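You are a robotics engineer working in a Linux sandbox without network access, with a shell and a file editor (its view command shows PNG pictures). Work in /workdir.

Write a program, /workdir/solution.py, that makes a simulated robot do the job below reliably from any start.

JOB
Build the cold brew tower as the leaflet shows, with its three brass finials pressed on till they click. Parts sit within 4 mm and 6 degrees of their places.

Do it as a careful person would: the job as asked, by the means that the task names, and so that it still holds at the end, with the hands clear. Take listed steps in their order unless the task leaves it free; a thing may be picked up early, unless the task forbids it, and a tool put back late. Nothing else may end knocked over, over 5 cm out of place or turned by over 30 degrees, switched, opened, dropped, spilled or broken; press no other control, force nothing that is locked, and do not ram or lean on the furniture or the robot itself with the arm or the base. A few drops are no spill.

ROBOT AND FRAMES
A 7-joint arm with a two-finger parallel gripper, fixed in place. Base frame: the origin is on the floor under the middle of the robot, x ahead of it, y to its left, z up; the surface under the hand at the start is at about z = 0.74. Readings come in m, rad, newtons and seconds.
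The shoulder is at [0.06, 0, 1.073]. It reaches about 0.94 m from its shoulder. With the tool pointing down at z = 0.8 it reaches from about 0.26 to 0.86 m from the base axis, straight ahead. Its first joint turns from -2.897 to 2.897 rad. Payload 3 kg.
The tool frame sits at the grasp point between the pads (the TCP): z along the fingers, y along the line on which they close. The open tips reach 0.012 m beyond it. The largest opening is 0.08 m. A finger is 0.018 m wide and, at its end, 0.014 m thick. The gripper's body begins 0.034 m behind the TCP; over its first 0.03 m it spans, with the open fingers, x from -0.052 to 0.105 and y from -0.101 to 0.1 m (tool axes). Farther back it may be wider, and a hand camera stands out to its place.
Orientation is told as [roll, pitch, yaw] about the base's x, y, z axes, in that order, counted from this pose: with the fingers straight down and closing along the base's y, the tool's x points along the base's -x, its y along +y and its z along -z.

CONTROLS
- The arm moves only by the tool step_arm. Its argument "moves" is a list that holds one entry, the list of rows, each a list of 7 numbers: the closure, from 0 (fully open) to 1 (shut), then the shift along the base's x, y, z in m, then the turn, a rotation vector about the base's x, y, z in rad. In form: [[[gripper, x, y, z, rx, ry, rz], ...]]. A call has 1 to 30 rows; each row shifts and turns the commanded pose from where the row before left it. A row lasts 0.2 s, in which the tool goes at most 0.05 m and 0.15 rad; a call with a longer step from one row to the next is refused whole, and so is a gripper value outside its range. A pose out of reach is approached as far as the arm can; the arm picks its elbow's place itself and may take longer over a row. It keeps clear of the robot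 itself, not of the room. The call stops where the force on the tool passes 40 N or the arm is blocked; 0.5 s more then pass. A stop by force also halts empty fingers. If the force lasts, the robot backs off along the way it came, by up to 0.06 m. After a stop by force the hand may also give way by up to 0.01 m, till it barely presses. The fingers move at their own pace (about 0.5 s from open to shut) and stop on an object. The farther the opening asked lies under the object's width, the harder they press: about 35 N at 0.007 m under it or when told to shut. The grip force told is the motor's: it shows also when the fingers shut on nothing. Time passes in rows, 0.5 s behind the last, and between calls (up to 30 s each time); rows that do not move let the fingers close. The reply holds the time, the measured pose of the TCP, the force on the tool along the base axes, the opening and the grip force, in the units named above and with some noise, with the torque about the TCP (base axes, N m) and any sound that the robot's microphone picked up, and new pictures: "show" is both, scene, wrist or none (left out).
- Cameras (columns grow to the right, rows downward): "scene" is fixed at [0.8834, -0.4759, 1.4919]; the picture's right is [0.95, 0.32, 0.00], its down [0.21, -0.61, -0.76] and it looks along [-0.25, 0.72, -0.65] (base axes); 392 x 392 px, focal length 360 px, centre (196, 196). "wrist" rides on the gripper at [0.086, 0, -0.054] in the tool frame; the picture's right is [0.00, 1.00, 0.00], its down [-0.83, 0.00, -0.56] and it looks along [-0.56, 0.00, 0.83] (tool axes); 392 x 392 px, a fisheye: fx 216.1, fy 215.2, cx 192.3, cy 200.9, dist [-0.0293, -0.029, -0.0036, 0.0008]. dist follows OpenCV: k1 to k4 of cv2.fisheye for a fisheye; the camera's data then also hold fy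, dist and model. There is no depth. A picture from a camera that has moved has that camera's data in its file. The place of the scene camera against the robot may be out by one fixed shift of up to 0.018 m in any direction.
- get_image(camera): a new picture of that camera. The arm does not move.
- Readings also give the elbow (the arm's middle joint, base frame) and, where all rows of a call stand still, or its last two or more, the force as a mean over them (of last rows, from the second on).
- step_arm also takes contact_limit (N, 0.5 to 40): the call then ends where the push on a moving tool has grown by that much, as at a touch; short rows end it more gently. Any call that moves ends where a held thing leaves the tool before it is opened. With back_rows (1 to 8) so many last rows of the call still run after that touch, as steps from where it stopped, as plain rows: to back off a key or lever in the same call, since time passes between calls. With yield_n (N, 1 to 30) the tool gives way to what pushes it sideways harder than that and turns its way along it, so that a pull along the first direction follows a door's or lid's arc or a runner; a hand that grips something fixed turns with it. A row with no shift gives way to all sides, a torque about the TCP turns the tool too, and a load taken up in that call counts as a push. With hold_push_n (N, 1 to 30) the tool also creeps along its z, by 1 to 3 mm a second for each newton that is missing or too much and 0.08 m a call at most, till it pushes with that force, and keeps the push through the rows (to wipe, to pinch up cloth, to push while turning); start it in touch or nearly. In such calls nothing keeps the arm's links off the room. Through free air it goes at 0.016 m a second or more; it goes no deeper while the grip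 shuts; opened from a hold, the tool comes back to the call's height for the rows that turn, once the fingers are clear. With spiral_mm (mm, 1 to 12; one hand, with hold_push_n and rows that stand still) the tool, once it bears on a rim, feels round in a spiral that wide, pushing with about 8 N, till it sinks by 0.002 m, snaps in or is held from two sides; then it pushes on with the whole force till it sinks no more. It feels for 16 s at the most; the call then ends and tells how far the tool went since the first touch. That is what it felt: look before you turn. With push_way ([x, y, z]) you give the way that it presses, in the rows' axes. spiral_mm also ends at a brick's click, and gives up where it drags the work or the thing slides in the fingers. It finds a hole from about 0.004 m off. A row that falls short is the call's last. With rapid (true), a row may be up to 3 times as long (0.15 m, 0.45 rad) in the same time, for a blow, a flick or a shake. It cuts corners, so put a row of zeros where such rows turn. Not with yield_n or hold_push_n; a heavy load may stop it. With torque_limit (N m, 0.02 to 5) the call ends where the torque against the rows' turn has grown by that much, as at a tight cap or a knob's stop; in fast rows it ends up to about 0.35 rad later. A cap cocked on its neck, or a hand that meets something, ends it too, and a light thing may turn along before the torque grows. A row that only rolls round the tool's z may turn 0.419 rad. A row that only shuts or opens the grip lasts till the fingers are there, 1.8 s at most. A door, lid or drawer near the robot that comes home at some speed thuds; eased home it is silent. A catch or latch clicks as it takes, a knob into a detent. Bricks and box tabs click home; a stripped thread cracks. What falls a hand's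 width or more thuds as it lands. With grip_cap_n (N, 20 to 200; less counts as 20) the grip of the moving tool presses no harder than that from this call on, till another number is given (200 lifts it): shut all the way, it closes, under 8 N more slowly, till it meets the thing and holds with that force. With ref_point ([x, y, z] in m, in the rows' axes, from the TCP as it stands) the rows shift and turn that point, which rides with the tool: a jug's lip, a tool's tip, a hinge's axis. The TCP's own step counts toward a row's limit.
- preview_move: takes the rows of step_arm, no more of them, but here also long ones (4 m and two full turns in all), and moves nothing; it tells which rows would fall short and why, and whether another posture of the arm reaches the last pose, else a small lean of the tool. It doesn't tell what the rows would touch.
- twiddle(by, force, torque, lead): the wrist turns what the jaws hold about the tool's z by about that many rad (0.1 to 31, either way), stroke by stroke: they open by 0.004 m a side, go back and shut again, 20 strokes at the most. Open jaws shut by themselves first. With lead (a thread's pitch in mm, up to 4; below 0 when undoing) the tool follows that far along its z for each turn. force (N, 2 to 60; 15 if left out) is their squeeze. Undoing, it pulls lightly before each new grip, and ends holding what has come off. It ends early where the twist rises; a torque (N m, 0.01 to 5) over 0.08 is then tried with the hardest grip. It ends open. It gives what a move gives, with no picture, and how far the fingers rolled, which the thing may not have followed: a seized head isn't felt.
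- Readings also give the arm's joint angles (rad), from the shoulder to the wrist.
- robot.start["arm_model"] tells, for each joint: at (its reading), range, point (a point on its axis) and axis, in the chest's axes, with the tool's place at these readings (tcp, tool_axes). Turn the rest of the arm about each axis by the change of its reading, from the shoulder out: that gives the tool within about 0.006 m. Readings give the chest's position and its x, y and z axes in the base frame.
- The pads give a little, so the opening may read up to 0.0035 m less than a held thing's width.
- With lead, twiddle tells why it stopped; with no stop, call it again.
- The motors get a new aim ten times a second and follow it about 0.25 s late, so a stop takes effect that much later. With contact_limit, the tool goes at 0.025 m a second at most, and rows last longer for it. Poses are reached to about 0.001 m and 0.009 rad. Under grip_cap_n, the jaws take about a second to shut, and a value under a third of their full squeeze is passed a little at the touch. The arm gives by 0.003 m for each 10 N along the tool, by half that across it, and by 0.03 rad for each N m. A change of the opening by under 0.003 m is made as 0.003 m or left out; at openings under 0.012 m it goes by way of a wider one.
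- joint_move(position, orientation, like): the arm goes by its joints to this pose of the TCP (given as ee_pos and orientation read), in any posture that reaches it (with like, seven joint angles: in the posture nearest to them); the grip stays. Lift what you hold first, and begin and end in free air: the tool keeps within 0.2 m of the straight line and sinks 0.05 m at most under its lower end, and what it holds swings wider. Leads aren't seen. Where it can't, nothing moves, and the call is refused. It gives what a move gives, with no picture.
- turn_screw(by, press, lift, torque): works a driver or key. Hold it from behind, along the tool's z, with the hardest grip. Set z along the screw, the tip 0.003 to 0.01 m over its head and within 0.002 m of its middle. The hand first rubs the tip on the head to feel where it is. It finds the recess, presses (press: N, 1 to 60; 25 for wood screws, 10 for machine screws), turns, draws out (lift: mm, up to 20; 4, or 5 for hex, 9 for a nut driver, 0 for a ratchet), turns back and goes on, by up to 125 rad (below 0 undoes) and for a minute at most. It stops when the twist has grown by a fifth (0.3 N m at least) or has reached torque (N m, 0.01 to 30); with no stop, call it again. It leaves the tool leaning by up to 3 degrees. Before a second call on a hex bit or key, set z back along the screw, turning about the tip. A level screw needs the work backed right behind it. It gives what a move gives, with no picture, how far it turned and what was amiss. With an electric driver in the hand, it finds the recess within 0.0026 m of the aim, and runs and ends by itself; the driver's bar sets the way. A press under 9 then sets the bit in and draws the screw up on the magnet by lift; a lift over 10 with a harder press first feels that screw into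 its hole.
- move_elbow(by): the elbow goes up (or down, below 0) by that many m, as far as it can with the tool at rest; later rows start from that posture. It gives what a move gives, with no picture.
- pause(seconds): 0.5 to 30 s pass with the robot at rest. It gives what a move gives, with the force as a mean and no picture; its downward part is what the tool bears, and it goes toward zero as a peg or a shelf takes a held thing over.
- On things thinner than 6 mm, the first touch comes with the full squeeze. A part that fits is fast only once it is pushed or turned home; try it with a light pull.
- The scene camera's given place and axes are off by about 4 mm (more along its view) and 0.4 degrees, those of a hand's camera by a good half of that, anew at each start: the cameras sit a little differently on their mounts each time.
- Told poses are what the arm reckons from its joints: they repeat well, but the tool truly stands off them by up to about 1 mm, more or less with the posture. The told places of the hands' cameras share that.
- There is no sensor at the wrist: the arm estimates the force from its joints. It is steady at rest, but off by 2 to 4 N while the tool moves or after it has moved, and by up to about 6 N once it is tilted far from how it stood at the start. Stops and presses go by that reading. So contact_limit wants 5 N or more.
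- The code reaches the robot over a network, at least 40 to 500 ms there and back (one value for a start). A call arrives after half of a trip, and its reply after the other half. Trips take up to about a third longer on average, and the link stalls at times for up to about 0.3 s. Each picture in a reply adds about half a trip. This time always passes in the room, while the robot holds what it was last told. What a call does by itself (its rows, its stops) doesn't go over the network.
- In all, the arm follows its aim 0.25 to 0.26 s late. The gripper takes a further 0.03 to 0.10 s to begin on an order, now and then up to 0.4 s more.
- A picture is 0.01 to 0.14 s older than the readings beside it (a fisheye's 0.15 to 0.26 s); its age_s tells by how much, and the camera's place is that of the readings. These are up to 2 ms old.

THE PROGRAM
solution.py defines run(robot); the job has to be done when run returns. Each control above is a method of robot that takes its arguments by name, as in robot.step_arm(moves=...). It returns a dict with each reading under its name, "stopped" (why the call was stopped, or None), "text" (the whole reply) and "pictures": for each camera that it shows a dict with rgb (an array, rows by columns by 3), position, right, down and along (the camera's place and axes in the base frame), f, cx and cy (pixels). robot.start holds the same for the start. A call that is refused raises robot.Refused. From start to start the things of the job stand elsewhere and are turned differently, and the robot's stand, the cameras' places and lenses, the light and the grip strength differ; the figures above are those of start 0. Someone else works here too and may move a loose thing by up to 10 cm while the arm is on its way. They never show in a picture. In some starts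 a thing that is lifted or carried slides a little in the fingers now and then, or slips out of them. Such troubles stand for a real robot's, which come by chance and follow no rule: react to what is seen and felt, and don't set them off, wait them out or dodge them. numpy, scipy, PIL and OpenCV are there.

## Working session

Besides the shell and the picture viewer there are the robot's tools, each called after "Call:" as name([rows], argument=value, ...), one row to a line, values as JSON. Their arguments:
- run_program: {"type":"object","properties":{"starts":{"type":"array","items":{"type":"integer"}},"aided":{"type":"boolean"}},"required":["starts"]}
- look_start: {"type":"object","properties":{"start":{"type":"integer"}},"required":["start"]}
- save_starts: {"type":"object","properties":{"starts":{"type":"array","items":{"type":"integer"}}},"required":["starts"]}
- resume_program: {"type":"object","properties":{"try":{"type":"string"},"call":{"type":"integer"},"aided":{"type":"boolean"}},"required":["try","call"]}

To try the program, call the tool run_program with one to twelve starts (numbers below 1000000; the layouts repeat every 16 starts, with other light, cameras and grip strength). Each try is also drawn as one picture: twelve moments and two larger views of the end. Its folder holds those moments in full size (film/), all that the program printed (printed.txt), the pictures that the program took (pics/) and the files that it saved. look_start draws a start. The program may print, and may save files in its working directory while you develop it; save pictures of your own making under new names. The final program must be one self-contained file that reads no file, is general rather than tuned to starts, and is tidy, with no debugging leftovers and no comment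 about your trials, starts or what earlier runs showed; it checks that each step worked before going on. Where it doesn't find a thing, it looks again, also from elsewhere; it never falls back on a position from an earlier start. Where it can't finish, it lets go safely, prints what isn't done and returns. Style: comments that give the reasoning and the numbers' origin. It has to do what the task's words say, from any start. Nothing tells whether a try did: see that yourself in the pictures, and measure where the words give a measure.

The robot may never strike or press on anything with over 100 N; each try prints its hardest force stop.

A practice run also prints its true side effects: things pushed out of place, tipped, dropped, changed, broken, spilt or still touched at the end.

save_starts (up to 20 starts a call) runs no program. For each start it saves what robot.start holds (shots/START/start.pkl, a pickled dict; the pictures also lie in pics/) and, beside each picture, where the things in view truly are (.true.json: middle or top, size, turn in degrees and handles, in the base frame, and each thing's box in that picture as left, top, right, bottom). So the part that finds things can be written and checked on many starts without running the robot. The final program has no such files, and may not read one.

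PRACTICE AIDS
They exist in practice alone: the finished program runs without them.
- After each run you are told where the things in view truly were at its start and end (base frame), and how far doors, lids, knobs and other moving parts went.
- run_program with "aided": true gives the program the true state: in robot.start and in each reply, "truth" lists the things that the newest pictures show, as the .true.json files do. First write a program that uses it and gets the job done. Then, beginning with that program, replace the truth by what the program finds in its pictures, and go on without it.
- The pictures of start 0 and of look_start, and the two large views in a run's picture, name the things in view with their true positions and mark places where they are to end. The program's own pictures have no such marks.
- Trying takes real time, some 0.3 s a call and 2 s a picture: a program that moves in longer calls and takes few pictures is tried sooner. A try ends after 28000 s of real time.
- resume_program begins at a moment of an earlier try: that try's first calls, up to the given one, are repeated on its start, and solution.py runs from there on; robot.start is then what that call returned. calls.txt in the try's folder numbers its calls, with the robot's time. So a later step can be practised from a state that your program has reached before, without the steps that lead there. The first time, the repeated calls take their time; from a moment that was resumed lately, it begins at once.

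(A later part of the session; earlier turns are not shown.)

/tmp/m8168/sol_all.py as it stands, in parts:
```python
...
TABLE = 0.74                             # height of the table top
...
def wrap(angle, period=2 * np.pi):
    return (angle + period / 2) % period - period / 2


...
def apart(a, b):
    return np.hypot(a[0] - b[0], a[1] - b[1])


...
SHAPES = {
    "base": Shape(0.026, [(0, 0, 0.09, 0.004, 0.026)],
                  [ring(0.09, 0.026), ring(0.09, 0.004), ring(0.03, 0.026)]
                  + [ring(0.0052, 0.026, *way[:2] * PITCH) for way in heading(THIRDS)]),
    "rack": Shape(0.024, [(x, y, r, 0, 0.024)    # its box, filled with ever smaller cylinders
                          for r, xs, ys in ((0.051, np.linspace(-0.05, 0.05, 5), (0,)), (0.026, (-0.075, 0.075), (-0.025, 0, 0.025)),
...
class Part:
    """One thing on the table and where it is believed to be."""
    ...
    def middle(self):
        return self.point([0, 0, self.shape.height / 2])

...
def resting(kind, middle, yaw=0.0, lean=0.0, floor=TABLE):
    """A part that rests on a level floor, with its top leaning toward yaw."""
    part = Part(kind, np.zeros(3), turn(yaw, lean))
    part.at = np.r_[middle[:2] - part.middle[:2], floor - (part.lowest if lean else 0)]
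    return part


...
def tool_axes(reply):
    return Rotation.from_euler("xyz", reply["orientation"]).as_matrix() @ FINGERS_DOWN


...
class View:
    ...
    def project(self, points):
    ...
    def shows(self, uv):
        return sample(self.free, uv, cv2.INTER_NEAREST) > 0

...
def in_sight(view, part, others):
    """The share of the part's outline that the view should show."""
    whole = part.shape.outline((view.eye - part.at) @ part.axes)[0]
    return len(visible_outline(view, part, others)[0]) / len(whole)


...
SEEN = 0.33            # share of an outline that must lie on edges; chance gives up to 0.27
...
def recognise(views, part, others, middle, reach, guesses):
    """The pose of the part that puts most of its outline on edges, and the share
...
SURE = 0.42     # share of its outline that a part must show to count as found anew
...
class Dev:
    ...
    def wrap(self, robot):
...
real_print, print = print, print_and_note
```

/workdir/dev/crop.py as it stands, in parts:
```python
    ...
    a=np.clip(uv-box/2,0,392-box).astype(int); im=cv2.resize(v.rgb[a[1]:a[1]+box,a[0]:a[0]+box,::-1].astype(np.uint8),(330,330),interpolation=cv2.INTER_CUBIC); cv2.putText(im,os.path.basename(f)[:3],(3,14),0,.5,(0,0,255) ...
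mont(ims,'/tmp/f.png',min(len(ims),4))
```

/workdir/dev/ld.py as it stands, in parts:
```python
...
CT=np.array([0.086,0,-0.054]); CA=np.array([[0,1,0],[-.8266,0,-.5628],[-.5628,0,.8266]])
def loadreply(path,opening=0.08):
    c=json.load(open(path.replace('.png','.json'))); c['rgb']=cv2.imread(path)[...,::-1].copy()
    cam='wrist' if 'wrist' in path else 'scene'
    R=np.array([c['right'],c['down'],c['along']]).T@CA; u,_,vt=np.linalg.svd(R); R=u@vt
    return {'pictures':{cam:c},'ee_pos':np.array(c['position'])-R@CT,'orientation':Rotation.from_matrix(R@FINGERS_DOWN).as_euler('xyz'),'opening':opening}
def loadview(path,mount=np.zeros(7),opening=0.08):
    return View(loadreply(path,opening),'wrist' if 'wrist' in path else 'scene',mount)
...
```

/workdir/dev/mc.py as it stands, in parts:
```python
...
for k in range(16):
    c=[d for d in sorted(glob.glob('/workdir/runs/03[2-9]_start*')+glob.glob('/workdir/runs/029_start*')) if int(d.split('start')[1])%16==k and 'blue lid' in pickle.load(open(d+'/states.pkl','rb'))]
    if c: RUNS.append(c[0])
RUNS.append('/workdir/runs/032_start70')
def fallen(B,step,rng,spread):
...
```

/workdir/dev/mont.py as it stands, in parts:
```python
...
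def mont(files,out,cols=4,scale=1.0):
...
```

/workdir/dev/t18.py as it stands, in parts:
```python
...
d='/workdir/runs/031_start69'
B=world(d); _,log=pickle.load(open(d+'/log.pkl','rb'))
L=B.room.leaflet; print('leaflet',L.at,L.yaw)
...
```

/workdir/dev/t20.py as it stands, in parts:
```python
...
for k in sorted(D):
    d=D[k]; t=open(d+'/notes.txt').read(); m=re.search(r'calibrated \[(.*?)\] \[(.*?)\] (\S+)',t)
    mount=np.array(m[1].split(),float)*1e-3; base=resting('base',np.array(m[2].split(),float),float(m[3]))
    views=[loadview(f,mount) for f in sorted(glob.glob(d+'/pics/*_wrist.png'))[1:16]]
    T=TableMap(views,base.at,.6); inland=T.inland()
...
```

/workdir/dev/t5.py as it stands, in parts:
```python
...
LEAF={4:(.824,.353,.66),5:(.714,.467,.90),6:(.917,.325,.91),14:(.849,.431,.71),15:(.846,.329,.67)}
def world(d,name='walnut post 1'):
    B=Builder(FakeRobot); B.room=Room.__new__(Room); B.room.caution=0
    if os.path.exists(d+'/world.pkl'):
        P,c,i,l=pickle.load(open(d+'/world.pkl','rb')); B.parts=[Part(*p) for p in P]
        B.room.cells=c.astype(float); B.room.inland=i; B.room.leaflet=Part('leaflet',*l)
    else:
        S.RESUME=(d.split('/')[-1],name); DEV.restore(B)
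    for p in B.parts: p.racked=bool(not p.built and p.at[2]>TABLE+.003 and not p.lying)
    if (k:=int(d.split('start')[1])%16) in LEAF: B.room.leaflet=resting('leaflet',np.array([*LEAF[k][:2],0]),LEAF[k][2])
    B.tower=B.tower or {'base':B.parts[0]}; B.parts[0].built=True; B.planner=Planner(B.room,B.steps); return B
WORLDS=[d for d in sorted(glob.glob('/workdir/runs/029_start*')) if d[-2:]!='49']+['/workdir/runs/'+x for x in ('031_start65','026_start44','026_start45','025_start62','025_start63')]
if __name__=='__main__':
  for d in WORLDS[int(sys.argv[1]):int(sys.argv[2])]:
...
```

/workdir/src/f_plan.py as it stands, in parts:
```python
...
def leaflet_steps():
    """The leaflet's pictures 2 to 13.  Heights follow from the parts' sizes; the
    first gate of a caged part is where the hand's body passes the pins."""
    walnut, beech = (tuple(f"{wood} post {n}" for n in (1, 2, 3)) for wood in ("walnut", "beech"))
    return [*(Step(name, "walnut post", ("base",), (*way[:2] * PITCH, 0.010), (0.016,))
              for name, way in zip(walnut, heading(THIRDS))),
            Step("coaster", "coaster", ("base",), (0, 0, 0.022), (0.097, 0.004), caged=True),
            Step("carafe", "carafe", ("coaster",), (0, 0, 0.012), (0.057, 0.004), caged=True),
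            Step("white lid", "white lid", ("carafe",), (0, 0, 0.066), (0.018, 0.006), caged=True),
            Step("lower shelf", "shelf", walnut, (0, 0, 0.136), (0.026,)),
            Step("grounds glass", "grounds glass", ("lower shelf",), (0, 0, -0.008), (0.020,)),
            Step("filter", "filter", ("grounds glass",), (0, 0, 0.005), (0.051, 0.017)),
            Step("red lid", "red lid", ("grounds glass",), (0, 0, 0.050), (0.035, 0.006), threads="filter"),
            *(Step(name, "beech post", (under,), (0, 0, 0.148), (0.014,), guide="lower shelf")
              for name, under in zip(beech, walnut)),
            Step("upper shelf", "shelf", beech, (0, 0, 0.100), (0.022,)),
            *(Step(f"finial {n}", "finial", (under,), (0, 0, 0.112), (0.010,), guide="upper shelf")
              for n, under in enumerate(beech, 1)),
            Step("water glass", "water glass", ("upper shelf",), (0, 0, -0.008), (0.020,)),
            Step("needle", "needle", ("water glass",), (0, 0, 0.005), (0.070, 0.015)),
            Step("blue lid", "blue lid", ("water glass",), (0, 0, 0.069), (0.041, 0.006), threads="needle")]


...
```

```bash
cd /workdir/dev && cat > eps.py <<'EOF'
"""search episodes of past runs: list them (python3 eps.py) and keep them in eps.pkl"""
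from t5 import *
import re
HAND_TRUTH={('032_start70','carafe'):(.688,.274,1.89),('033_start200','walnut post'):(.457,.435,None),('033_start204','filter'):(.749,.284,None),
            ('033_start207','filter'):(.734,.359,None),('033_start205','grounds glass'):(.695,.404,None)}
def episodes(d):
    mount,log=pickle.load(open(d+'/log.pkl','rb')); notes=open(d+'/notes.txt').read().split('\n'); states=pickle.load(open(d+'/states.pkl','rb'))
    T={int(l.split()[0]):float(l.split()[1]) for l in open(d+'/calls.txt') if l[0].isdigit()}
    calls=[e for e in log if e[0]=='call']; clocks=np.array([e[1]['clock'] for e in calls])
    pics=[(T[n],f) for f in sorted(glob.glob(d+'/pics/*_wrist.png')) if (n:=int(os.path.basename(f).split('_')[0])) in T]; pics.sort()
    fitsT=[(e[3]['clock'],e) for e in log if e[0]=='fit']
    out=[]; cur=None; step=None
    for l in notes:
        if m:=re.match(r'\s*\d+ === (.*) \(call',l): step=m[1]
        if re.match(r'\s*\d+ (plan|gripped|=== )',l): cur=None
        if not (m:=re.match(r'\s*(\d+) again( close)? ([a-z ]+) \[([^\]]*)\]',l)) or step not in states: continue
        t,close,kind,at=int(m[1]),bool(m[2]),m[3].strip(),np.array(m[4].split(),float)
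        n=max(i for i,p in enumerate(pics) if p[0]<=t+.6)
        if cur is None or cur['kind']!=kind:
            P=[Part(*p) for p in states[step]['parts']]
            was=[Part(*e[4]) for c,e in fitsT if c<=t and e[4][0]==kind and e[1] in('ref','locate')]
            cand=[p for p in P if p.kind==kind and (not p.built or kind=='base')]
            if not cand: continue
            me=min(cand,key=lambda p:apart(p.at,was[-1].at) if was else 0)
            cur=dict(run=d,kind=kind,n0=n,steps=[],step=step,mount=mount,me=(me.kind,me.at,me.axes,me.built,me.racked),
                     others=[(p.kind,p.at,p.axes,p.built,p.racked) for p in P if p is not me]); out.append(cur)
        use=pics[max(n-(1 if close else 2),cur['n0']):n+1]
        rep=lambda tt: calls[np.abs(clocks-tt).argmin()][1]
        cur['steps'].append(dict(t=t,close=close,at=at,views=[(f,rep(tt)['opening']) for tt,f in use],tcp=np.array(rep(pics[n][0])['ee_pos']),line=l))
    for cur in out:
        last=[s for s in cur['steps'] if s['close']]; t=cur['steps'][-1]['t']
        near=[e for c,e in fitsT if c>t and e[4][0]==cur['kind'] and e[1]=='ref' and last and np.linalg.norm(Part(*e[4]).middle-last[-1]['at'])<.012]
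        cur['truth']=near[0][4] if near else None
        cur['hand']=HAND_TRUTH.get((d.split('/')[-1],cur['kind'])) if not near else None
    return out
if __name__=='__main__':
    E=[]
    for d in sorted(glob.glob('/workdir/runs/0*_start*')):
        if int(d.split('/')[-1][:3])>=27 and os.path.exists(d+'/log.pkl'): E+=episodes(d)
    pickle.dump(E,open('eps.pkl','wb'))
    for i,e in enumerate(E):
        T=e['truth'] and Part(*e['truth'])
        if not T or T.lying: print(i,e['run'][-12:],e['kind'],'|',e['step'],len(e['steps']),'t',e['steps'][0]['t'],T and (T.middle.round(3).tolist(),round(T.lean,2)),e['hand'])
    print(len(E))
EOF
OMP_NUM_THREADS=1 python3 eps.py
```

```text
0 /027_start44 walnut post | walnut post 1 2 t 156 ([0.523, 0.485, 0.749], np.float64(1.57)) None
2 /027_start44 carafe | carafe 37 t 433 None None
4 /028_start35 walnut post | walnut post 2 2 t 262 ([0.545, 0.527, 0.75], np.float64(1.57)) None
6 /028_start44 walnut post | walnut post 2 2 t 244 ([0.526, 0.477, 0.749], np.float64(1.57)) None
7 /028_start44 walnut post | walnut post 2 2 t 320 ([0.235, 0.685, 0.749], np.float64(1.57)) None
14 /028_start44 needle | needle 2 t 1454 ([0.569, 0.493, 0.745], np.float64(1.57)) None
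25 /029_start55 water glass | water glass 2 t 1081 ([0.625, -0.077, 0.769], np.float64(1.57)) None
32 /031_start64 walnut post | walnut post 1 2 t 220 None None
33 /031_start64 walnut post | walnut post 2 4 t 298 ([0.414, 0.619, 0.758], np.float64(1.73)) None
37 /031_start65 walnut post | walnut post 3 3 t 648 ([0.516, 0.435, 0.76], np.float64(1.4)) None
38 /031_start66 walnut post | walnut post 1 3 t 267 None None
39 /031_start66 walnut post | walnut post 2 2 t 376 ([0.488, 0.522, 0.757], np.float64(1.75)) None
40 /031_start67 walnut post | walnut post 1 4 t 139 None None
41 /031_start67 walnut post | walnut post 2 7 t 246 None None
42 /031_start68 walnut post | walnut post 1 2 t 146 ([0.236, 0.738, 0.749], np.float64(1.57)) None
43 /031_start68 walnut post | walnut post 2 4 t 290 None None
45 /031_start69 walnut post | walnut post 2 29 t 316 None None
46 /032_start70 carafe | carafe 2 t 351 None (0.688, 0.274, 1.89)
53 033_start200 walnut post | walnut post 2 2 t 225 None (0.457, 0.435, None)
54 033_start200 walnut post | walnut post 3 8 t 352 None (0.457, 0.435, None)
55 033_start201 walnut post | walnut post 2 2 t 264 ([0.406, 0.533, 0.75], np.float64(1.57)) None
63 033_start202 walnut post | walnut post 2 2 t 241 ([0.427, 0.494, 0.75], np.float64(1.57)) None
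68 033_start202 water glass | water glass 18 t 1238 ([0.781, 0.084, 0.769], np.float64(1.57)) None
74 033_start204 walnut post | walnut post 2 2 t 188 ([0.361, 0.645, 0.75], np.float64(1.57)) None
77 033_start204 filter | filter 2 t 654 None (0.749, 0.284, None)
78 033_start205 walnut post | walnut post 2 2 t 190 ([0.57, 0.38, 0.749], np.float64(1.57)) None
80 033_start205 grounds glass | grounds glass 77 t 628 None (0.695, 0.404, None)
81 033_start206 walnut post | walnut post 2 2 t 242 ([0.327, 0.611, 0.762], np.float64(1.79)) None
82 033_start206 carafe | carafe 4 t 432 ([0.594, 0.281, 0.766], np.float64(1.57)) None
87 033_start207 walnut post | walnut post 2 2 t 233 ([0.251, 0.707, 0.75], np.float64(1.57)) None
90 033_start207 filter | filter 2 t 667 None (0.734, 0.359, None)
91
```

```bash
cd /workdir/dev && cat > rp.py <<'EOF'
"""replay helpers for search episodes"""
from t5 import *
E=pickle.load(open('eps.pkl','rb'))
def setup(e):
    B=world(e['run'],e['step']); others=[Part(*o) for o in e['others']]
    return B.room,Part(*e['me']),others
def views_of(e,s): return [loadview(f,e['mount'],o) for f,o in s['views']]
def truth_of(e):
    if e['truth']: return Part(*e['truth'])
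    if e['hand']: return resting(e['kind'],np.array([*e['hand'][:2],0]),e['hand'][2] or 0,SHAPES[e['kind']].lies)
EOF
cat > /tmp/v1.py <<'EOF'
import sys; sys.path.insert(0,'/workdir/dev')
from rp import *
ims=[]
for i in (25,46,68,80,82):
    e=E[i]; T=truth_of(e); seen={}
    for s in e['steps']:
        for f,o in s['views']: seen[f]=o
    V=[(loadview(f,e['mount'],o),f) for f,o in seen.items()]
    V=[(np.linalg.norm(v.eye-T.middle),v,f) for v,f in V if v.shows(v.project(T.middle[None]))[0]]
    V.sort(key=lambda x:x[0]); 
    for d,v,f in [V[0],V[min(1,len(V)-1)],V[min(3,len(V)-1)]]:
        uv=v.project(T.middle[None])[0]; b=int(0.075/d*216); a=np.clip(uv-b,0,392-2*b).astype(int)
        im=cv2.resize(v.rgb[a[1]:a[1]+2*b,a[0]:a[0]+2*b,::-1].clip(0,255).astype(np.uint8),(320,320),interpolation=cv2.INTER_CUBIC)
        cv2.putText(im,'%d %s %.2f'%(i,f[-13:-10],d),(3,14),0,.5,(0,0,255),1); ims.append(im)
ims=[ims[r*3+c] for c in range(3) for r in range(5)]
mont(ims,'/tmp/f.png',5)
EOF
OMP_NUM_THREADS=1 python3 /tmp/v1.py
```

```text
Traceback (most recent call last):
  File "/tmp/v1.py", line 11, in <module>
    for d,v,f in [V[0],V[min(1,len(V)-1)],V[min(3,len(V)-1)]]:
                  ~^^^
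IndexError: list index out of range
```

View /tmp/f.png

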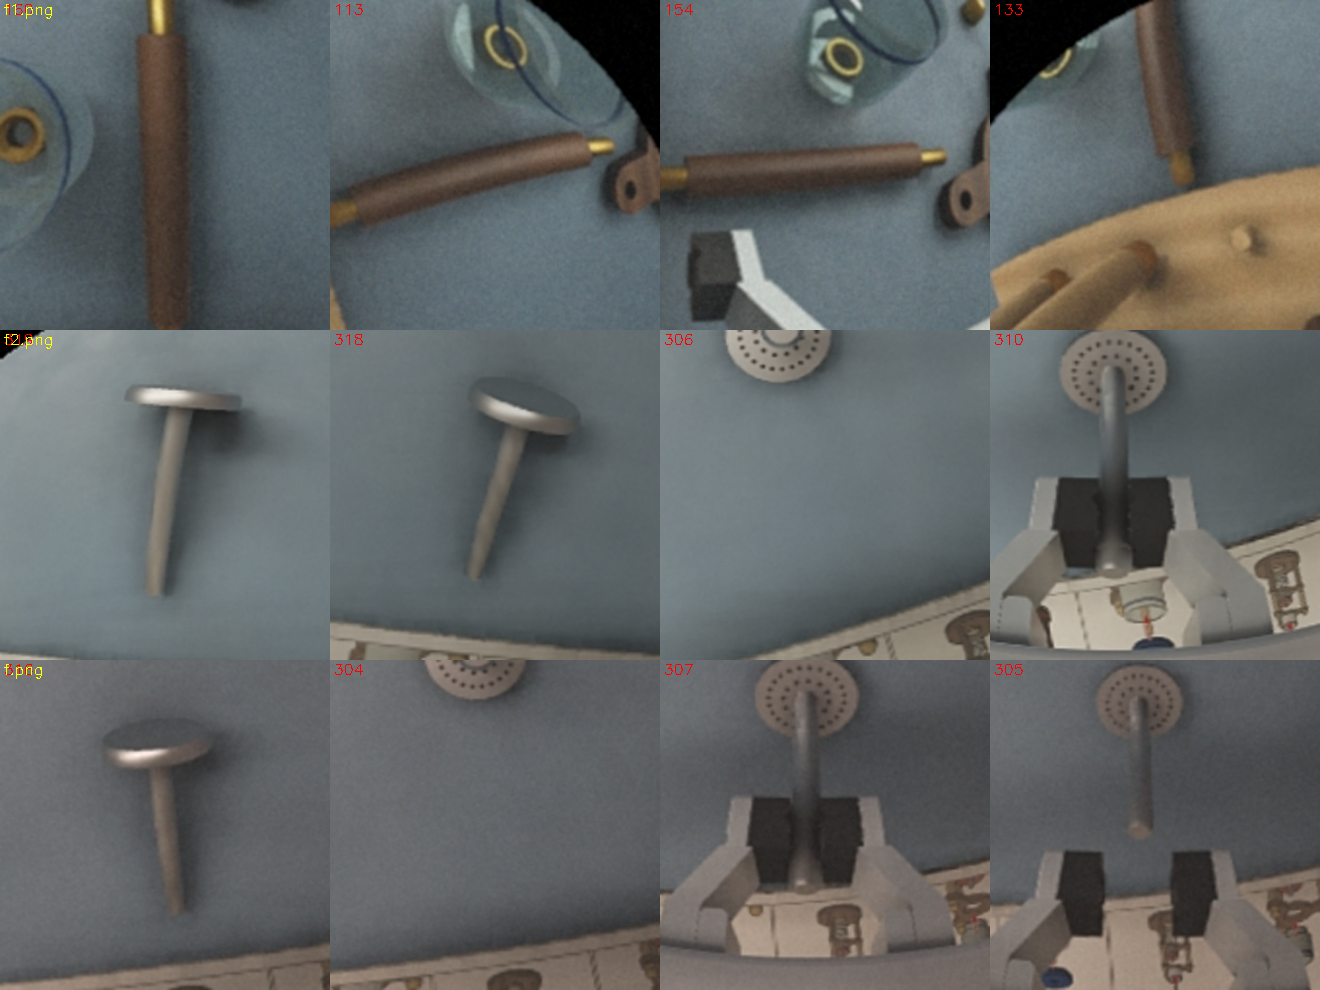

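```bash
cd /workdir/dev && cat > /tmp/v0.py <<'EOF'
import sys; sys.path.insert(0,'/workdir/dev')
from rp import *
for i in (25,46,68,80,82):
    e=E[i]; T=truth_of(e); print(i,e['run'],T.middle)
    for s in e['steps'][:4]:
        print('  ',s['t'],s['tcp'],[(f[-13:-10],loadreply(f)['ee_pos'].round(2).tolist()) for f,o in s['views']])
EOF
OMP_NUM_THREADS=1 python3 /tmp/v0.py; grep -n "^25[0-9] \|^26[0-9] " ../runs/033_start205/calls.txt; ls ../runs/033_start205/pics | grep png | sed -n 120,140p
```

```text
25 /workdir/runs/029_start55 [ 0.625 -0.077  0.769]
   1081 [0.625 0.053 0.95 ] [('417', [0.47, 0.51, 0.75])]
   1092 [0.625 0.053 0.95 ] [('417', [0.47, 0.51, 0.75])]
46 /workdir/runs/032_start70 [0.688 0.274 0.765]
   351 [0.704 0.236 0.966] [('134', [0.69, 0.01, 0.78])]
   360 [0.765 0.307 0.843] [('134', [0.69, 0.01, 0.78]), ('137', [0.69, 0.01, 0.76])]
68 /workdir/runs/033_start202 [0.781 0.084 0.769]
   1238 [0.687 0.075 1.033] [('476', [0.37, 0.29, 0.75])]
   1245 [0.787 0.074 0.95 ] [('476', [0.37, 0.29, 0.75]), ('481', [0.57, 0.37, 1.05])]
   1261 [0.773 0.169 0.842] [('484', [0.57, 0.37, 1.03]), ('487', [0.57, 0.37, 1.07])]
   1270 [0.773 0.169 0.842] [('481', [0.57, 0.37, 1.05]), ('484', [0.57, 0.37, 1.03]), ('487', [0.57, 0.37, 1.07])]
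80 /workdir/runs/033_start205 [0.695 0.404 0.767]
   628 [0.659 0.351 0.95 ] [('253', [0.51, 0.28, 0.89])]
   632 [0.659 0.351 0.95 ] [('253', [0.51, 0.28, 0.89])]
   639 [0.608 0.437 0.95 ] [('253', [0.51, 0.28, 0.89]), ('256', [0.51, 0.28, 0.87])]
   646 [0.609 0.265 0.95 ] [('253', [0.51, 0.28, 0.89]), ('256', [0.51, 0.28, 0.87]), ('259', [0.51, 0.28, 0.86])]
82 /workdir/runs/033_start206 [0.594 0.281 0.766]
   432 [0.567 0.238 0.95 ] [('147', [0.42, 0.39, 0.95])]
   437 [0.667 0.238 0.95 ] [('147', [0.42, 0.39, 0.95]), ('149', [0.57, 0.18, 0.84])]
   443 [0.517 0.325 0.95 ] [('147', [0.42, 0.39, 0.95]), ('149', [0.57, 0.18, 0.84]), ('150', [0.5, 0.15, 0.78])]
   456 [0.578 0.243 0.95 ] [('150', [0.5, 0.15, 0.78]), ('152', [0.5, 0.15, 0.76])]
250:250 621.7 s step_arm
251:251 623.0 s step_arm
252:252 624.7 s step_arm
253:253 627.5 s step_arm
254:254 631.0 s step_arm
255:255 632.3 s step_arm
256:256 637.5 s step_arm
257:257 638.8 s step_arm
258:258 644.8 s step_arm
259:259 646.1 s step_arm
260:260 651.7 s step_arm
261:261 653.0 s step_arm
262:262 659.2 s step_arm
263:263 660.5 s step_arm
264:264 667.0 s step_arm
265:265 668.3 s step_arm
266:266 674.3 s step_arm
267:267 675.5 s step_arm
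268:268 681.6 s step_arm
269:269 682.9 s step_arm
346_wrist.png
349_wrist.png
351_wrist.png
353_wrist.png
356_wrist.png
358_wrist.png
361_wrist.png
364_wrist.png
367_wrist.png
370_wrist.png
372_wrist.png
374_wrist.png
377_wrist.png
379_wrist.png
381_wrist.png
383_wrist.png
385_wrist.png
387_wrist.png
389_wrist.png
393_wrist.png
395_wrist.png
```

```bash
cd /workdir/dev && python3 - <<'EOF'
s=open('eps.py').read()
a=s.index("    T={int(l.split()[0])"); b=s.index("    fitsT=")
s=s[:a]+'''    calls=[e for e in log if e[0]=='call']; clocks=np.array([e[1]['clock'] for e in calls])
    files=sorted(glob.glob(d+'/pics/*_wrist.png'),key=lambda f:int(os.path.basename(f).split('_')[0])); pos=np.array([json.load(open(f[:-3]+'json'))['position'] for f in files])
    got={}; last=0
    for e in calls:
        dist=np.linalg.norm(pos-(np.array(e[1]['ee_pos'])+tool_axes(e[1])@CT),axis=1); ok=[j for j in np.flatnonzero(dist<.0007) if last<=j<=last+4]
        if ok:
            j=min(ok,key=lambda j:dist[j]+1e-4*abs(j-last-1)); last=j; got[j]=e[1]['clock'] if j not in got or e[1]['clock']-got[j]<3 else got[j]
    pics=[(t,files[j]) for j,t in sorted(got.items())]
'''+s[b:]
open('eps.py','w').write(s)
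EOF
OMP_NUM_THREADS=1 python3 eps.py | tail -3;  OMP_NUM_THREADS=1 python3 /tmp/v0.py
```

```text
25 /workdir/runs/029_start55 [ 0.625 -0.077  0.769]
   1081 [0.625 0.053 0.95 ] [('417', [0.47, 0.51, 0.75])]
   1092 [0.625 0.053 0.95 ] [('417', [0.47, 0.51, 0.75])]
46 /workdir/runs/032_start70 [0.688 0.274 0.765]
   351 [0.704 0.236 0.966] [('134', [0.69, 0.01, 0.78])]
   360 [0.765 0.307 0.843] [('134', [0.69, 0.01, 0.78]), ('137', [0.69, 0.01, 0.76])]
68 /workdir/runs/033_start202 [0.781 0.084 0.769]
   1238 [0.687 0.075 1.033] [('476', [0.37, 0.29, 0.75])]
   1245 [0.787 0.074 0.95 ] [('476', [0.37, 0.29, 0.75]), ('481', [0.57, 0.37, 1.05])]
   1261 [0.773 0.169 0.842] [('484', [0.57, 0.37, 1.03]), ('487', [0.57, 0.37, 1.07])]
   1270 [0.773 0.169 0.842] [('481', [0.57, 0.37, 1.05]), ('484', [0.57, 0.37, 1.03]), ('487', [0.57, 0.37, 1.07])]
80 /workdir/runs/033_start205 [0.695 0.404 0.767]
   628 [0.659 0.351 0.95 ] [('253', [0.51, 0.28, 0.89])]
   632 [0.659 0.351 0.95 ] [('253', [0.51, 0.28, 0.89])]
   639 [0.608 0.437 0.95 ] [('253', [0.51, 0.28, 0.89]), ('256', [0.51, 0.28, 0.87])]
   646 [0.609 0.265 0.95 ] [('253', [0.51, 0.28, 0.89]), ('256', [0.51, 0.28, 0.87]), ('259', [0.51, 0.28, 0.86])]
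82 /workdir/runs/033_start206 [0.594 0.281 0.766]
   432 [0.567 0.238 0.95 ] [('147', [0.42, 0.39, 0.95])]
   437 [0.667 0.238 0.95 ] [('147', [0.42, 0.39, 0.95]), ('149', [0.57, 0.18, 0.84])]
   443 [0.517 0.325 0.95 ] [('147', [0.42, 0.39, 0.95]), ('149', [0.57, 0.18, 0.84]), ('150', [0.5, 0.15, 0.78])]
   456 [0.578 0.243 0.95 ] [('150', [0.5, 0.15, 0.78]), ('152', [0.5, 0.15, 0.76])]Traceback (most recent call last):
  File "/workdir/dev/eps.py", line 44, in <module>
    if int(d.split('/')[-1][:3])>=27 and os.path.exists(d+'/log.pkl'): E+=episodes(d)
                                                                          ~~~~~~~~^^^
  File "/workdir/dev/eps.py", line 23, in episodes
    n=max(i for i,p in enumerate(pics) if p[0]<=t+.6)
ValueError: max() iterable argument is empty
```

```bash
cd /workdir/dev && cat > /tmp/v2.py <<'EOF'
import sys; sys.path.insert(0,'/workdir/dev')
from ld import *
d='/workdir/runs/033_start205'
mount,log=pickle.load(open(d+'/log.pkl','rb'))
calls=[e for e in log if e[0]=='call']
files=sorted(glob.glob(d+'/pics/*_wrist.png'),key=lambda f:int(os.path.basename(f).split('_')[0])); pos=np.array([json.load(open(f[:-3]+'json'))['position'] for f in files])
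print(json.load(open(files[5][:-3]+'json')))
for e in calls[:12]+calls[100:125]:
    dist=np.linalg.norm(pos-(np.array(e[1]['ee_pos'])+tool_axes(e[1])@CT),axis=1); print(e[1]['clock'],dist.argmin(),files[dist.argmin()][-13:-10],round(dist.min()*1e3,2))
EOF
python3 /tmp/v2.py
```

```text
{'position': [0.3883, -0.0663, 1.0429], 'right': [0.1924, 0.9813, 0.0013], 'down': [0.8128, -0.1601, 0.5601], 'along': [0.5499, -0.1066, -0.8284], 'f': 216.1, 'cx': 192.3, 'cy': 200.9, 'fy': 215.2, 'dist': [-0.0293, -0.029, -0.0036, 0.0008], 'model': 'fisheye', 'age_s': 0.207}
6.9 1 001 0.92
9.5 2 003 1.0
12.1 3 004 1.26
14.7 4 006 1.01
17.2 5 007 1.55
20.4 6 009 1.17
23.6 7 010 1.16
26.8 8 012 1.21
30.0 9 013 0.9
33.2 10 015 0.97
40.0 11 018 16.12
41.4 11 018 1.37
313.7 54 155 36.32
315.0 54 155 4.65
317.5 50 140 1.07
318.4 50 140 1.08
320.3 52 149 2.39
321.6 51 145 2.86
323.2 51 145 1.85
325.5 51 145 1.31
326.4 51 145 1.31
328.0 51 145 3.23
328.9 50 140 0.69
329.8 50 140 0.6
331.9 51 145 4.62
335.4 53 152 1.39
336.3 53 152 1.39
338.3 53 152 1.39
341.4 54 155 1.26
342.3 54 155 1.15
348.4 55 159 0.53
351.4 55 159 1.11
353.2 56 160 1.15
357.2 57 162 0.98
358.7 57 162 0.84
362.1 56 160 1.04
364.6 137 393 84.9
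```

```bash
cd /workdir/dev && python3 - <<'EOF'
s=open('eps.py').read()
s=s.replace("    got={}; last=0\n","    got={}; last=0; ct=np.median([(e[2]-e[3]['ee_pos'])@tool_axes(e[3]) for e in log if e[0]=='fit'],0)\n")
s=s.replace("tool_axes(e[1])@CT,axis=1); ok=[j for j in np.flatnonzero(dist<.0007) if last<=j<=last+4]","tool_axes(e[1])@ct,axis=1); ok=[j for j in np.flatnonzero(dist<.002) if last<=j<=last+3]")
s=s.replace("dist[j]+1e-4*abs(j-last-1)","dist[j]+3e-4*(j-last)")
open('eps.py','w').write(s)
EOF
OMP_NUM_THREADS=1 python3 eps.py | tail -3;  OMP_NUM_THREADS=1 python3 /tmp/v0.py
```

```text
25 /workdir/runs/029_start55 [ 0.625 -0.077  0.769]
   1081 [0.625 0.053 0.95 ] [('417', [0.47, 0.51, 0.75])]
   1092 [0.625 0.053 0.95 ] [('417', [0.47, 0.51, 0.75])]
46 /workdir/runs/032_start70 [0.688 0.274 0.765]
   351 [0.704 0.236 0.966] [('134', [0.69, 0.01, 0.78])]
   360 [0.765 0.307 0.843] [('134', [0.69, 0.01, 0.78]), ('137', [0.69, 0.01, 0.76])]
68 /workdir/runs/033_start202 [0.781 0.084 0.769]
   1238 [0.687 0.075 1.033] [('476', [0.37, 0.29, 0.75])]
   1245 [0.787 0.074 0.95 ] [('476', [0.37, 0.29, 0.75]), ('481', [0.57, 0.37, 1.05])]
   1261 [0.773 0.169 0.842] [('484', [0.57, 0.37, 1.03]), ('487', [0.57, 0.37, 1.07])]
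   1270 [0.773 0.169 0.842] [('481', [0.57, 0.37, 1.05]), ('484', [0.57, 0.37, 1.03]), ('487', [0.57, 0.37, 1.07])]
80 /workdir/runs/033_start205 [0.695 0.404 0.767]
   628 [0.659 0.351 0.95 ] [('253', [0.51, 0.28, 0.89])]
   632 [0.659 0.351 0.95 ] [('253', [0.51, 0.28, 0.89])]
   639 [0.608 0.437 0.95 ] [('253', [0.51, 0.28, 0.89]), ('256', [0.51, 0.28, 0.87])]
   646 [0.609 0.265 0.95 ] [('253', [0.51, 0.28, 0.89]), ('256', [0.51, 0.28, 0.87]), ('259', [0.51, 0.28, 0.86])]
82 /workdir/runs/033_start206 [0.594 0.281 0.766]
   432 [0.567 0.238 0.95 ] [('147', [0.42, 0.39, 0.95])]
   437 [0.667 0.238 0.95 ] [('147', [0.42, 0.39, 0.95]), ('149', [0.57, 0.18, 0.84])]
   443 [0.517 0.325 0.95 ] [('147', [0.42, 0.39, 0.95]), ('149', [0.57, 0.18, 0.84]), ('150', [0.5, 0.15, 0.78])]
   456 [0.578 0.243 0.95 ] [('150', [0.5, 0.15, 0.78]), ('152', [0.5, 0.15, 0.76])]Traceback (most recent call last):
  File "/workdir/dev/eps.py", line 44, in <module>
    if int(d.split('/')[-1][:3])>=27 and os.path.exists(d+'/log.pkl'): E+=episodes(d)
                                                                          ~~~~~~~~^^^
  File "/workdir/dev/eps.py", line 23, in episodes
    n=max(i for i,p in enumerate(pics) if p[0]<=t+.6)
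ValueError: max() iterable argument is empty
```

```bash
cd /workdir/dev && python3 - <<'EOF'
s=open('eps.py').read()
a=s.index("    got={}; last=0"); b=s.index("    fitsT=")
s=s[:a]+'''    ct=np.median([(e[2]-e[3]['ee_pos'])@tool_axes(e[3]) for e in log if e[0]=='fit'],0)
    cam=np.array([np.array(e[1]['ee_pos'])+tool_axes(e[1])@ct for e in calls])
    gain=np.maximum(.002-np.linalg.norm(pos[:,None]-cam,axis=2),0); D=np.zeros((len(pos)+1,len(cam)+1))
    for j in range(len(pos)): D[j+1,1:]=np.maximum.accumulate(np.maximum(D[j,1:],D[j,:-1]+gain[j]))
    pics=[]; j,c=len(pos),len(cam)
    while j and c:
        if D[j,c]==D[j,c-1]: c-=1
        elif D[j,c]==D[j-1,c]: j-=1
        else: pics.insert(0,(clocks[c-1],files[j-1])); j-=1; c-=1
'''+s[b:]
open('eps.py','w').write(s)
EOF
OMP_NUM_THREADS=1 python3 eps.py | tail -3;  OMP_NUM_THREADS=1 python3 /tmp/v0.py | cut -c1-150 && OMP_NUM_THREADS=1 python3 /tmp/v1.py
```

```text
87 033_start207 walnut post | walnut post 2 2 t 233 ([0.251, 0.707, 0.75], np.float64(1.57)) None
90 033_start207 filter | filter 2 t 667 None (0.734, 0.359, None)
91
25 /workdir/runs/029_start55 [ 0.625 -0.077  0.769]
   1081 [0.625 0.053 0.95 ] [('468', [0.63, 0.05, 0.95])]
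   1092 [ 0.711 -0.079  0.84 ] [('470', [0.59, -0.07, 0.84]), ('472', [0.71, -0.08, 0.84])]
46 /workdir/runs/032_start70 [0.688 0.274 0.765]
   351 [0.701 0.235 0.95 ] [('167', [0.7, 0.23, 0.95])]
   360 [0.765 0.306 0.84 ] [('168', [0.65, 0.26, 0.84]), ('170', [0.77, 0.31, 0.84])]
68 /workdir/runs/033_start202 [0.781 0.084 0.769]
   1238 [0.687 0.075 0.95 ] [('536', [0.69, 0.07, 0.95])]
   1245 [0.787 0.075 0.951] [('536', [0.69, 0.07, 0.95]), ('539', [0.79, 0.08, 0.95])]
   1261 [0.773 0.169 0.84 ] [('542', [0.78, 0.04, 0.84]), ('544', [0.77, 0.17, 0.84])]
   1270 [0.637 0.161 0.95 ] [('542', [0.78, 0.04, 0.84]), ('544', [0.77, 0.17, 0.84]), ('547', [0.64, 0.16, 0.95])]
80 /workdir/runs/033_start205 [0.695 0.404 0.767]
   628 [0.659 0.351 0.95 ] [('294', [0.66, 0.35, 0.95])]
   632 [0.759 0.351 0.95 ] [('294', [0.66, 0.35, 0.95]), ('296', [0.76, 0.35, 0.95])]
   639 [0.609 0.438 0.951] [('294', [0.66, 0.35, 0.95]), ('296', [0.76, 0.35, 0.95]), ('299', [0.61, 0.44, 0.95])]
   646 [0.609 0.265 0.95 ] [('296', [0.76, 0.35, 0.95]), ('299', [0.61, 0.44, 0.95]), ('301', [0.61, 0.26, 0.95])]
82 /workdir/runs/033_start206 [0.594 0.281 0.766]
   432 [0.567 0.238 0.95 ] [('181', [0.57, 0.24, 0.95])]
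   437 [0.667 0.238 0.95 ] [('181', [0.57, 0.24, 0.95]), ('183', [0.67, 0.24, 0.95])]
   443 [0.517 0.324 0.95 ] [('181', [0.57, 0.24, 0.95]), ('183', [0.67, 0.24, 0.95]), ('186', [0.52, 0.32, 0.95])]
   456 [0.619 0.335 0.855] [('188', [0.58, 0.24, 0.9]), ('190', [0.62, 0.33, 0.85])]
```

View /tmp/f.png

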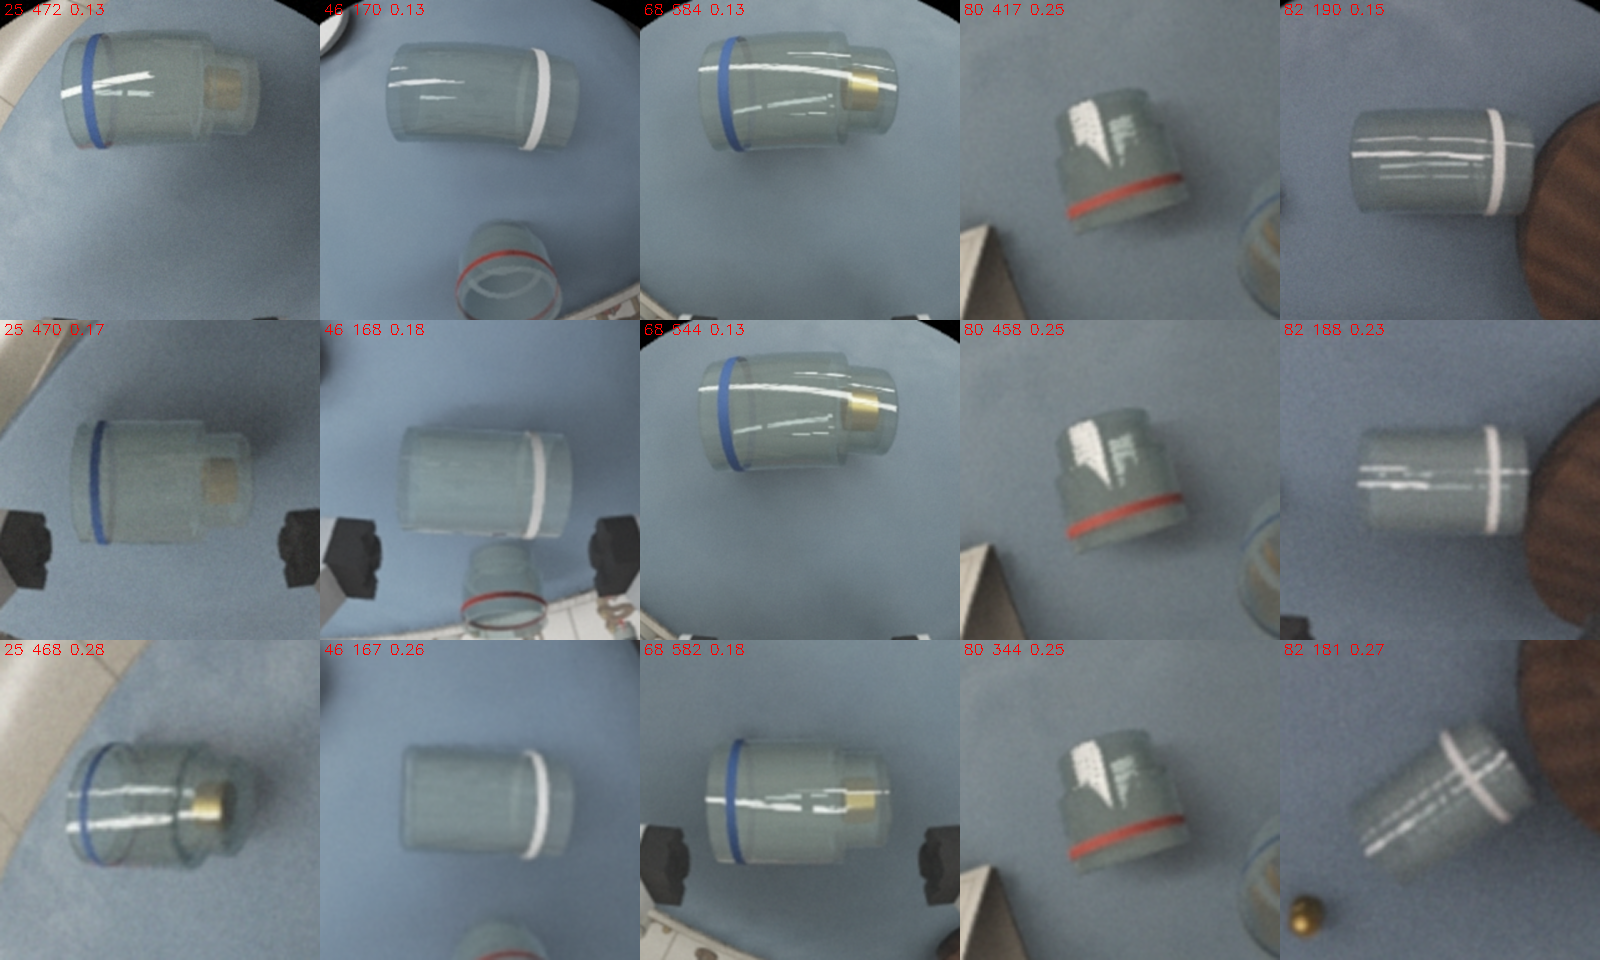

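```bash
cd /workdir/dev && cp -r ../src src_v5_backup && cat > t30.py <<'EOF'
"""replay all search episodes: t30.py half [indices]"""
from rp import *
import inspect,time
new='room' in inspect.signature(recognise).parameters
idx=[int(x) for x in sys.argv[2].split(',')] if len(sys.argv)>2 else range(len(E))
for i in [i for k,i in enumerate(idx) if sys.argv[1]=='a' or k%2==int(sys.argv[1])]:
    e=E[i]; room,me,others=setup(e); T=truth_of(e); out=[]; t0=time.time()
    if e['kind'] in('base','rack'): continue
    R=lambda V,mid,reach,G: recognise(V,me,others,*([room] if new else []),mid,reach,G)
    prev=None
    for s in e['steps'][:9]:
        V=views_of(e,s); mid=np.r_[(s['at'] if s['close'] else s['tcp'])[:2],TABLE]
        if s['close'] and not (prev and apart(prev.middle,s['at'])<.03): continue
        f,sup=R(V,prev.middle,.1,[prev]) if s['close'] else R(V,mid,.22,[resting(me.kind,me.at,me.yaw)])
        prev=f if sup>=SEEN else None
        vis=T and (np.abs(T.middle-mid)[:2].max()<.2) and in_sight(V[-1],T,others)>.2
        hit=T and apart(f.middle,T.middle)<(.025 if e['hand'] else .006 if s['close'] else .015) and (e['hand'] or abs(f.lean-T.lean)<.3 and (not T.lying or abs(wrap(f.yaw-T.yaw))<.3))
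        ok=sup>=(SURE if s['close'] else SEEN)
        mark=('+' if ok else 'weak') if hit else ('FALSE' if T else '?') if ok else 'MISS' if vis else '.'
        out.append(('C' if s['close'] else '')+mark+('%.2f'%sup if sup else '')+('(%.3f %.3f l%.2f y%.2f)'%(*f.middle[:2],f.lean,f.yaw) if mark in('FALSE','?') or hit and e['hand'] else ''))
    if not T or T.lying or any('+' not in o for o in out) or len(sys.argv)>2: print(i,e['run'][-7:],e['kind'],'lying' if T and T.lying else '',' '.join(out),'%.1fs'%((time.time()-t0)/max(len(out),1)),flush=True)
EOF
(OMP_NUM_THREADS=1 python3 t30.py 0 > /tmp/o0.txt 2>&1 & OMP_NUM_THREADS=1 python3 t30.py 1 > /tmp/o1.txt 2>&1; wait); cat /tmp/o0.txt /tmp/o1.txt | sort -n | tee /tmp/base30.txt | cut -c1-260
```

```text
0 start44 walnut post lying +0.55 C+0.59 3.1s
2 start44 carafe  . . . . . . . . . 2.5s
4 start35 walnut post lying FALSE0.71(0.300 0.715 l0.00 y-0.00) 1.3s
6 start44 walnut post lying FALSE0.67(0.522 0.468 l1.57 y-2.05) CFALSE0.65(0.522 0.468 l1.57 y-2.06) 3.0s
7 start44 walnut post lying FALSE0.73(0.513 0.728 l0.00 y-0.00) 1.3s
11 start44 beech post  FALSE0.53(0.760 0.457 l1.57 y0.03) 1.1s
14 start44 needle lying FALSE0.65(0.571 0.490 l1.57 y1.42) CFALSE0.63(0.568 0.490 l1.57 y1.35) 1.6s
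25 start55 water glass lying +0.45 C+0.49 2.0s
32 start64 walnut post  ?0.68(0.786 0.748 l1.57 y-0.82) C?0.65(0.798 0.732 l1.57 y-0.80) 1.7s
33 start64 walnut post lying FALSE0.62(0.441 0.411 l0.00 y-0.00) +0.55 C+0.63 3.8s
37 start65 walnut post lying MISS +0.61 C+0.73 3.1s
38 start66 walnut post  . ?0.61(0.663 0.664 l1.75 y0.46) C?0.61(0.662 0.664 l1.75 y0.47) 3.1s
39 start66 walnut post lying FALSE0.44(0.474 0.502 l0.00 y-0.00) C+0.48 2.7s
40 start67 walnut post  ?0.87(0.352 0.676 l0.00 y-0.00) ?0.49(0.818 0.712 l1.57 y-0.76) C?0.82(0.803 0.720 l1.57 y2.34) 2.4s
41 start67 walnut post  . . . . . 4.6s
42 start68 walnut post lying +0.56 C+0.62 2.8s
43 start68 walnut post  ?0.68(0.496 0.761 l0.00 y-0.00) ?0.52(0.412 0.631 l1.84 y-1.42) C?0.57(0.412 0.631 l1.84 y-1.42) 3.9s
45 start69 walnut post  . . ?0.38(0.297 0.677 l1.60 y-0.48) C. ?0.78(0.466 0.477 l0.00 y-0.00) ?0.47(0.674 0.716 l1.57 y-2.34) ?0.43(0.285 0.683 l1.60 y2.65) . 4.8s
46 start70 carafe lying +0.40(0.686 0.273 l1.57 y1.97) C+0.47(0.688 0.274 l1.57 y1.89) 2.0s
53 tart200 walnut post lying MISS 1.1s
54 tart200 walnut post lying FALSE0.73(0.305 0.663 l0.00 y-0.00) +0.39(0.456 0.437 l1.57 y-1.92) MISS FALSE0.39(0.563 0.492 l0.00 y2.67) . FALSE0.46(0.727 0.812 l1.57 y2.22) CFALSE0.68(0.724 0.811 l1.57 y2.33) 4.9s
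55 tart201 walnut post lying +0.73 C+0.86 2.5s
60 tart201 beech post  +0.43 Cweak0.37 2.3s
63 tart202 walnut post lying +0.69 C+0.76 2.6s
68 tart202 water glass lying +0.37 +0.40 Cweak0.42 +0.40 FALSE0.42(0.516 -0.097 l1.57 y2.35) MISS FALSE0.39(0.589 0.332 l1.57 y1.85) . 2.6s
74 tart204 walnut post lying +0.69 C+0.82 2.5s
77 tart204 filter lying FALSE0.60(0.800 0.334 l1.76 y-0.68) 1.0s
78 tart205 walnut post lying +0.70 C+0.74 2.4s
80 tart205 grounds glass lying MISS MISS MISS MISS MISS MISS MISS . . 2.4s
81 tart206 walnut post lying MISS 1.3s
82 tart206 carafe lying MISS MISS +0.44 C+0.43 2.1s
87 tart207 walnut post lying +0.61 C+0.75 2.8s
90 tart207 filter lying FALSE0.54(0.795 0.396 l1.76 y2.09) CFALSE0.51(0.795 0.395 l1.76 y2.08) 2.1s
```

```bash
cd /workdir/dev && grep -n "\.lies\|\.clear" ../src/*.py | cut -c1-190; cat ed.py
```

```text
../src/a_shapes.py:261:    for part in (part for part in group if not part.shape.clear):
../src/b_view.py:117:    seen &= ~hidden(part.point(points), view.eye, cylinders_of(o for o in others if not o.shape.clear))
../src/b_view.py:118:    if not part.shape.clear:
../src/c_map.py:123:        if shape.clear:
../src/c_map.py:193:        axis = self.cells + (resting(kind, SHOULDER, 0, shape.lies).middle[2] - TABLE) * UP
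../src/c_map.py:205:        return [resting(kind, cell + offset * heading(way), way, shape.lies)
../src/c_map.py:247:    x, y, r, bottom, top = cylinders_of(other for other in others if other.shape.clear == part.shape.clear).T
../src/c_map.py:253:    flat = abs(part.lean - (part.shape.lies or 0)) < 0.03 and part.lowest < TABLE + 0.004
../src/c_map.py:266:            fits += [fit_lying(views, resting("finial", place.at, way, shape.lies), others) for way in np.arange(8) * np.pi / 4]
../src/c_map.py:267:    for rod in table.rods(part.kind, others, 3) if shape.lies and part.kind != "finial" else ():
../src/c_map.py:269:        if len(views) > 1 and not shape.clear:
../src/d_room.py:200:            least = min(least, self.clearance(pose.moved(lift * UP), balls, cylinders))
../src/d_room.py:208:        ends = [(pose, min(self.clearance(pose, balls, cylinders), 0.02)) for pose in (start, goal)]
../src/d_room.py:215:            return self.clearance(pose, balls, cylinders, slack) - wanted
../src/f_plan.py:93:        return [Grip(part.kind, slant + lean, lower=lower, roll=roll) for roll in (ROLLS if part.shape.clear else (0.0,))
../src/f_plan.py:94:                for lower in np.arange(0, part.shape.tips - 0.0015, 0.025 + 0.02 * part.shape.clear) for slant in SLANTS for lean in (-part.lean, part.lean)]
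../src/f_plan.py:185:        leans = [0.0] * stands + [part.shape.lies] * bool(part.lying or not stands)
../src/g_bench.py:110:            if found.possible() and found.sees(target) and self.room.clearance(found, balls, cylinders) > 0.01:
../src/h_job.py:246:            if all(self.room.clearance(start.at_height(low).moved(share * way), balls, cylinders) > TIGHT
../src/h_job.py:325:            if not (self.changed and (clearing := self.planner.clearing(self.parts, self.tower, self.parked))):
class F:
    def __init__(s,name): s.p=name if '/' in name else __import__('glob').glob('/workdir/src/%s_*.py'%name)[0]; s.s=open(s.p).read()
    def sub(s,old,new):
        assert s.s.count(old)==1,(s.s.count(old),old); s.s=s.s.replace(old,new); s.w()
    def between(s,a,b,new):
        i=s.s.index(a); j=s.s.index(b,i) if b else len(s.s); s.s=s.s[:i]+new+s.s[j:]; s.w()
    def w(s): open(s.p,'w').write(s.s)
```

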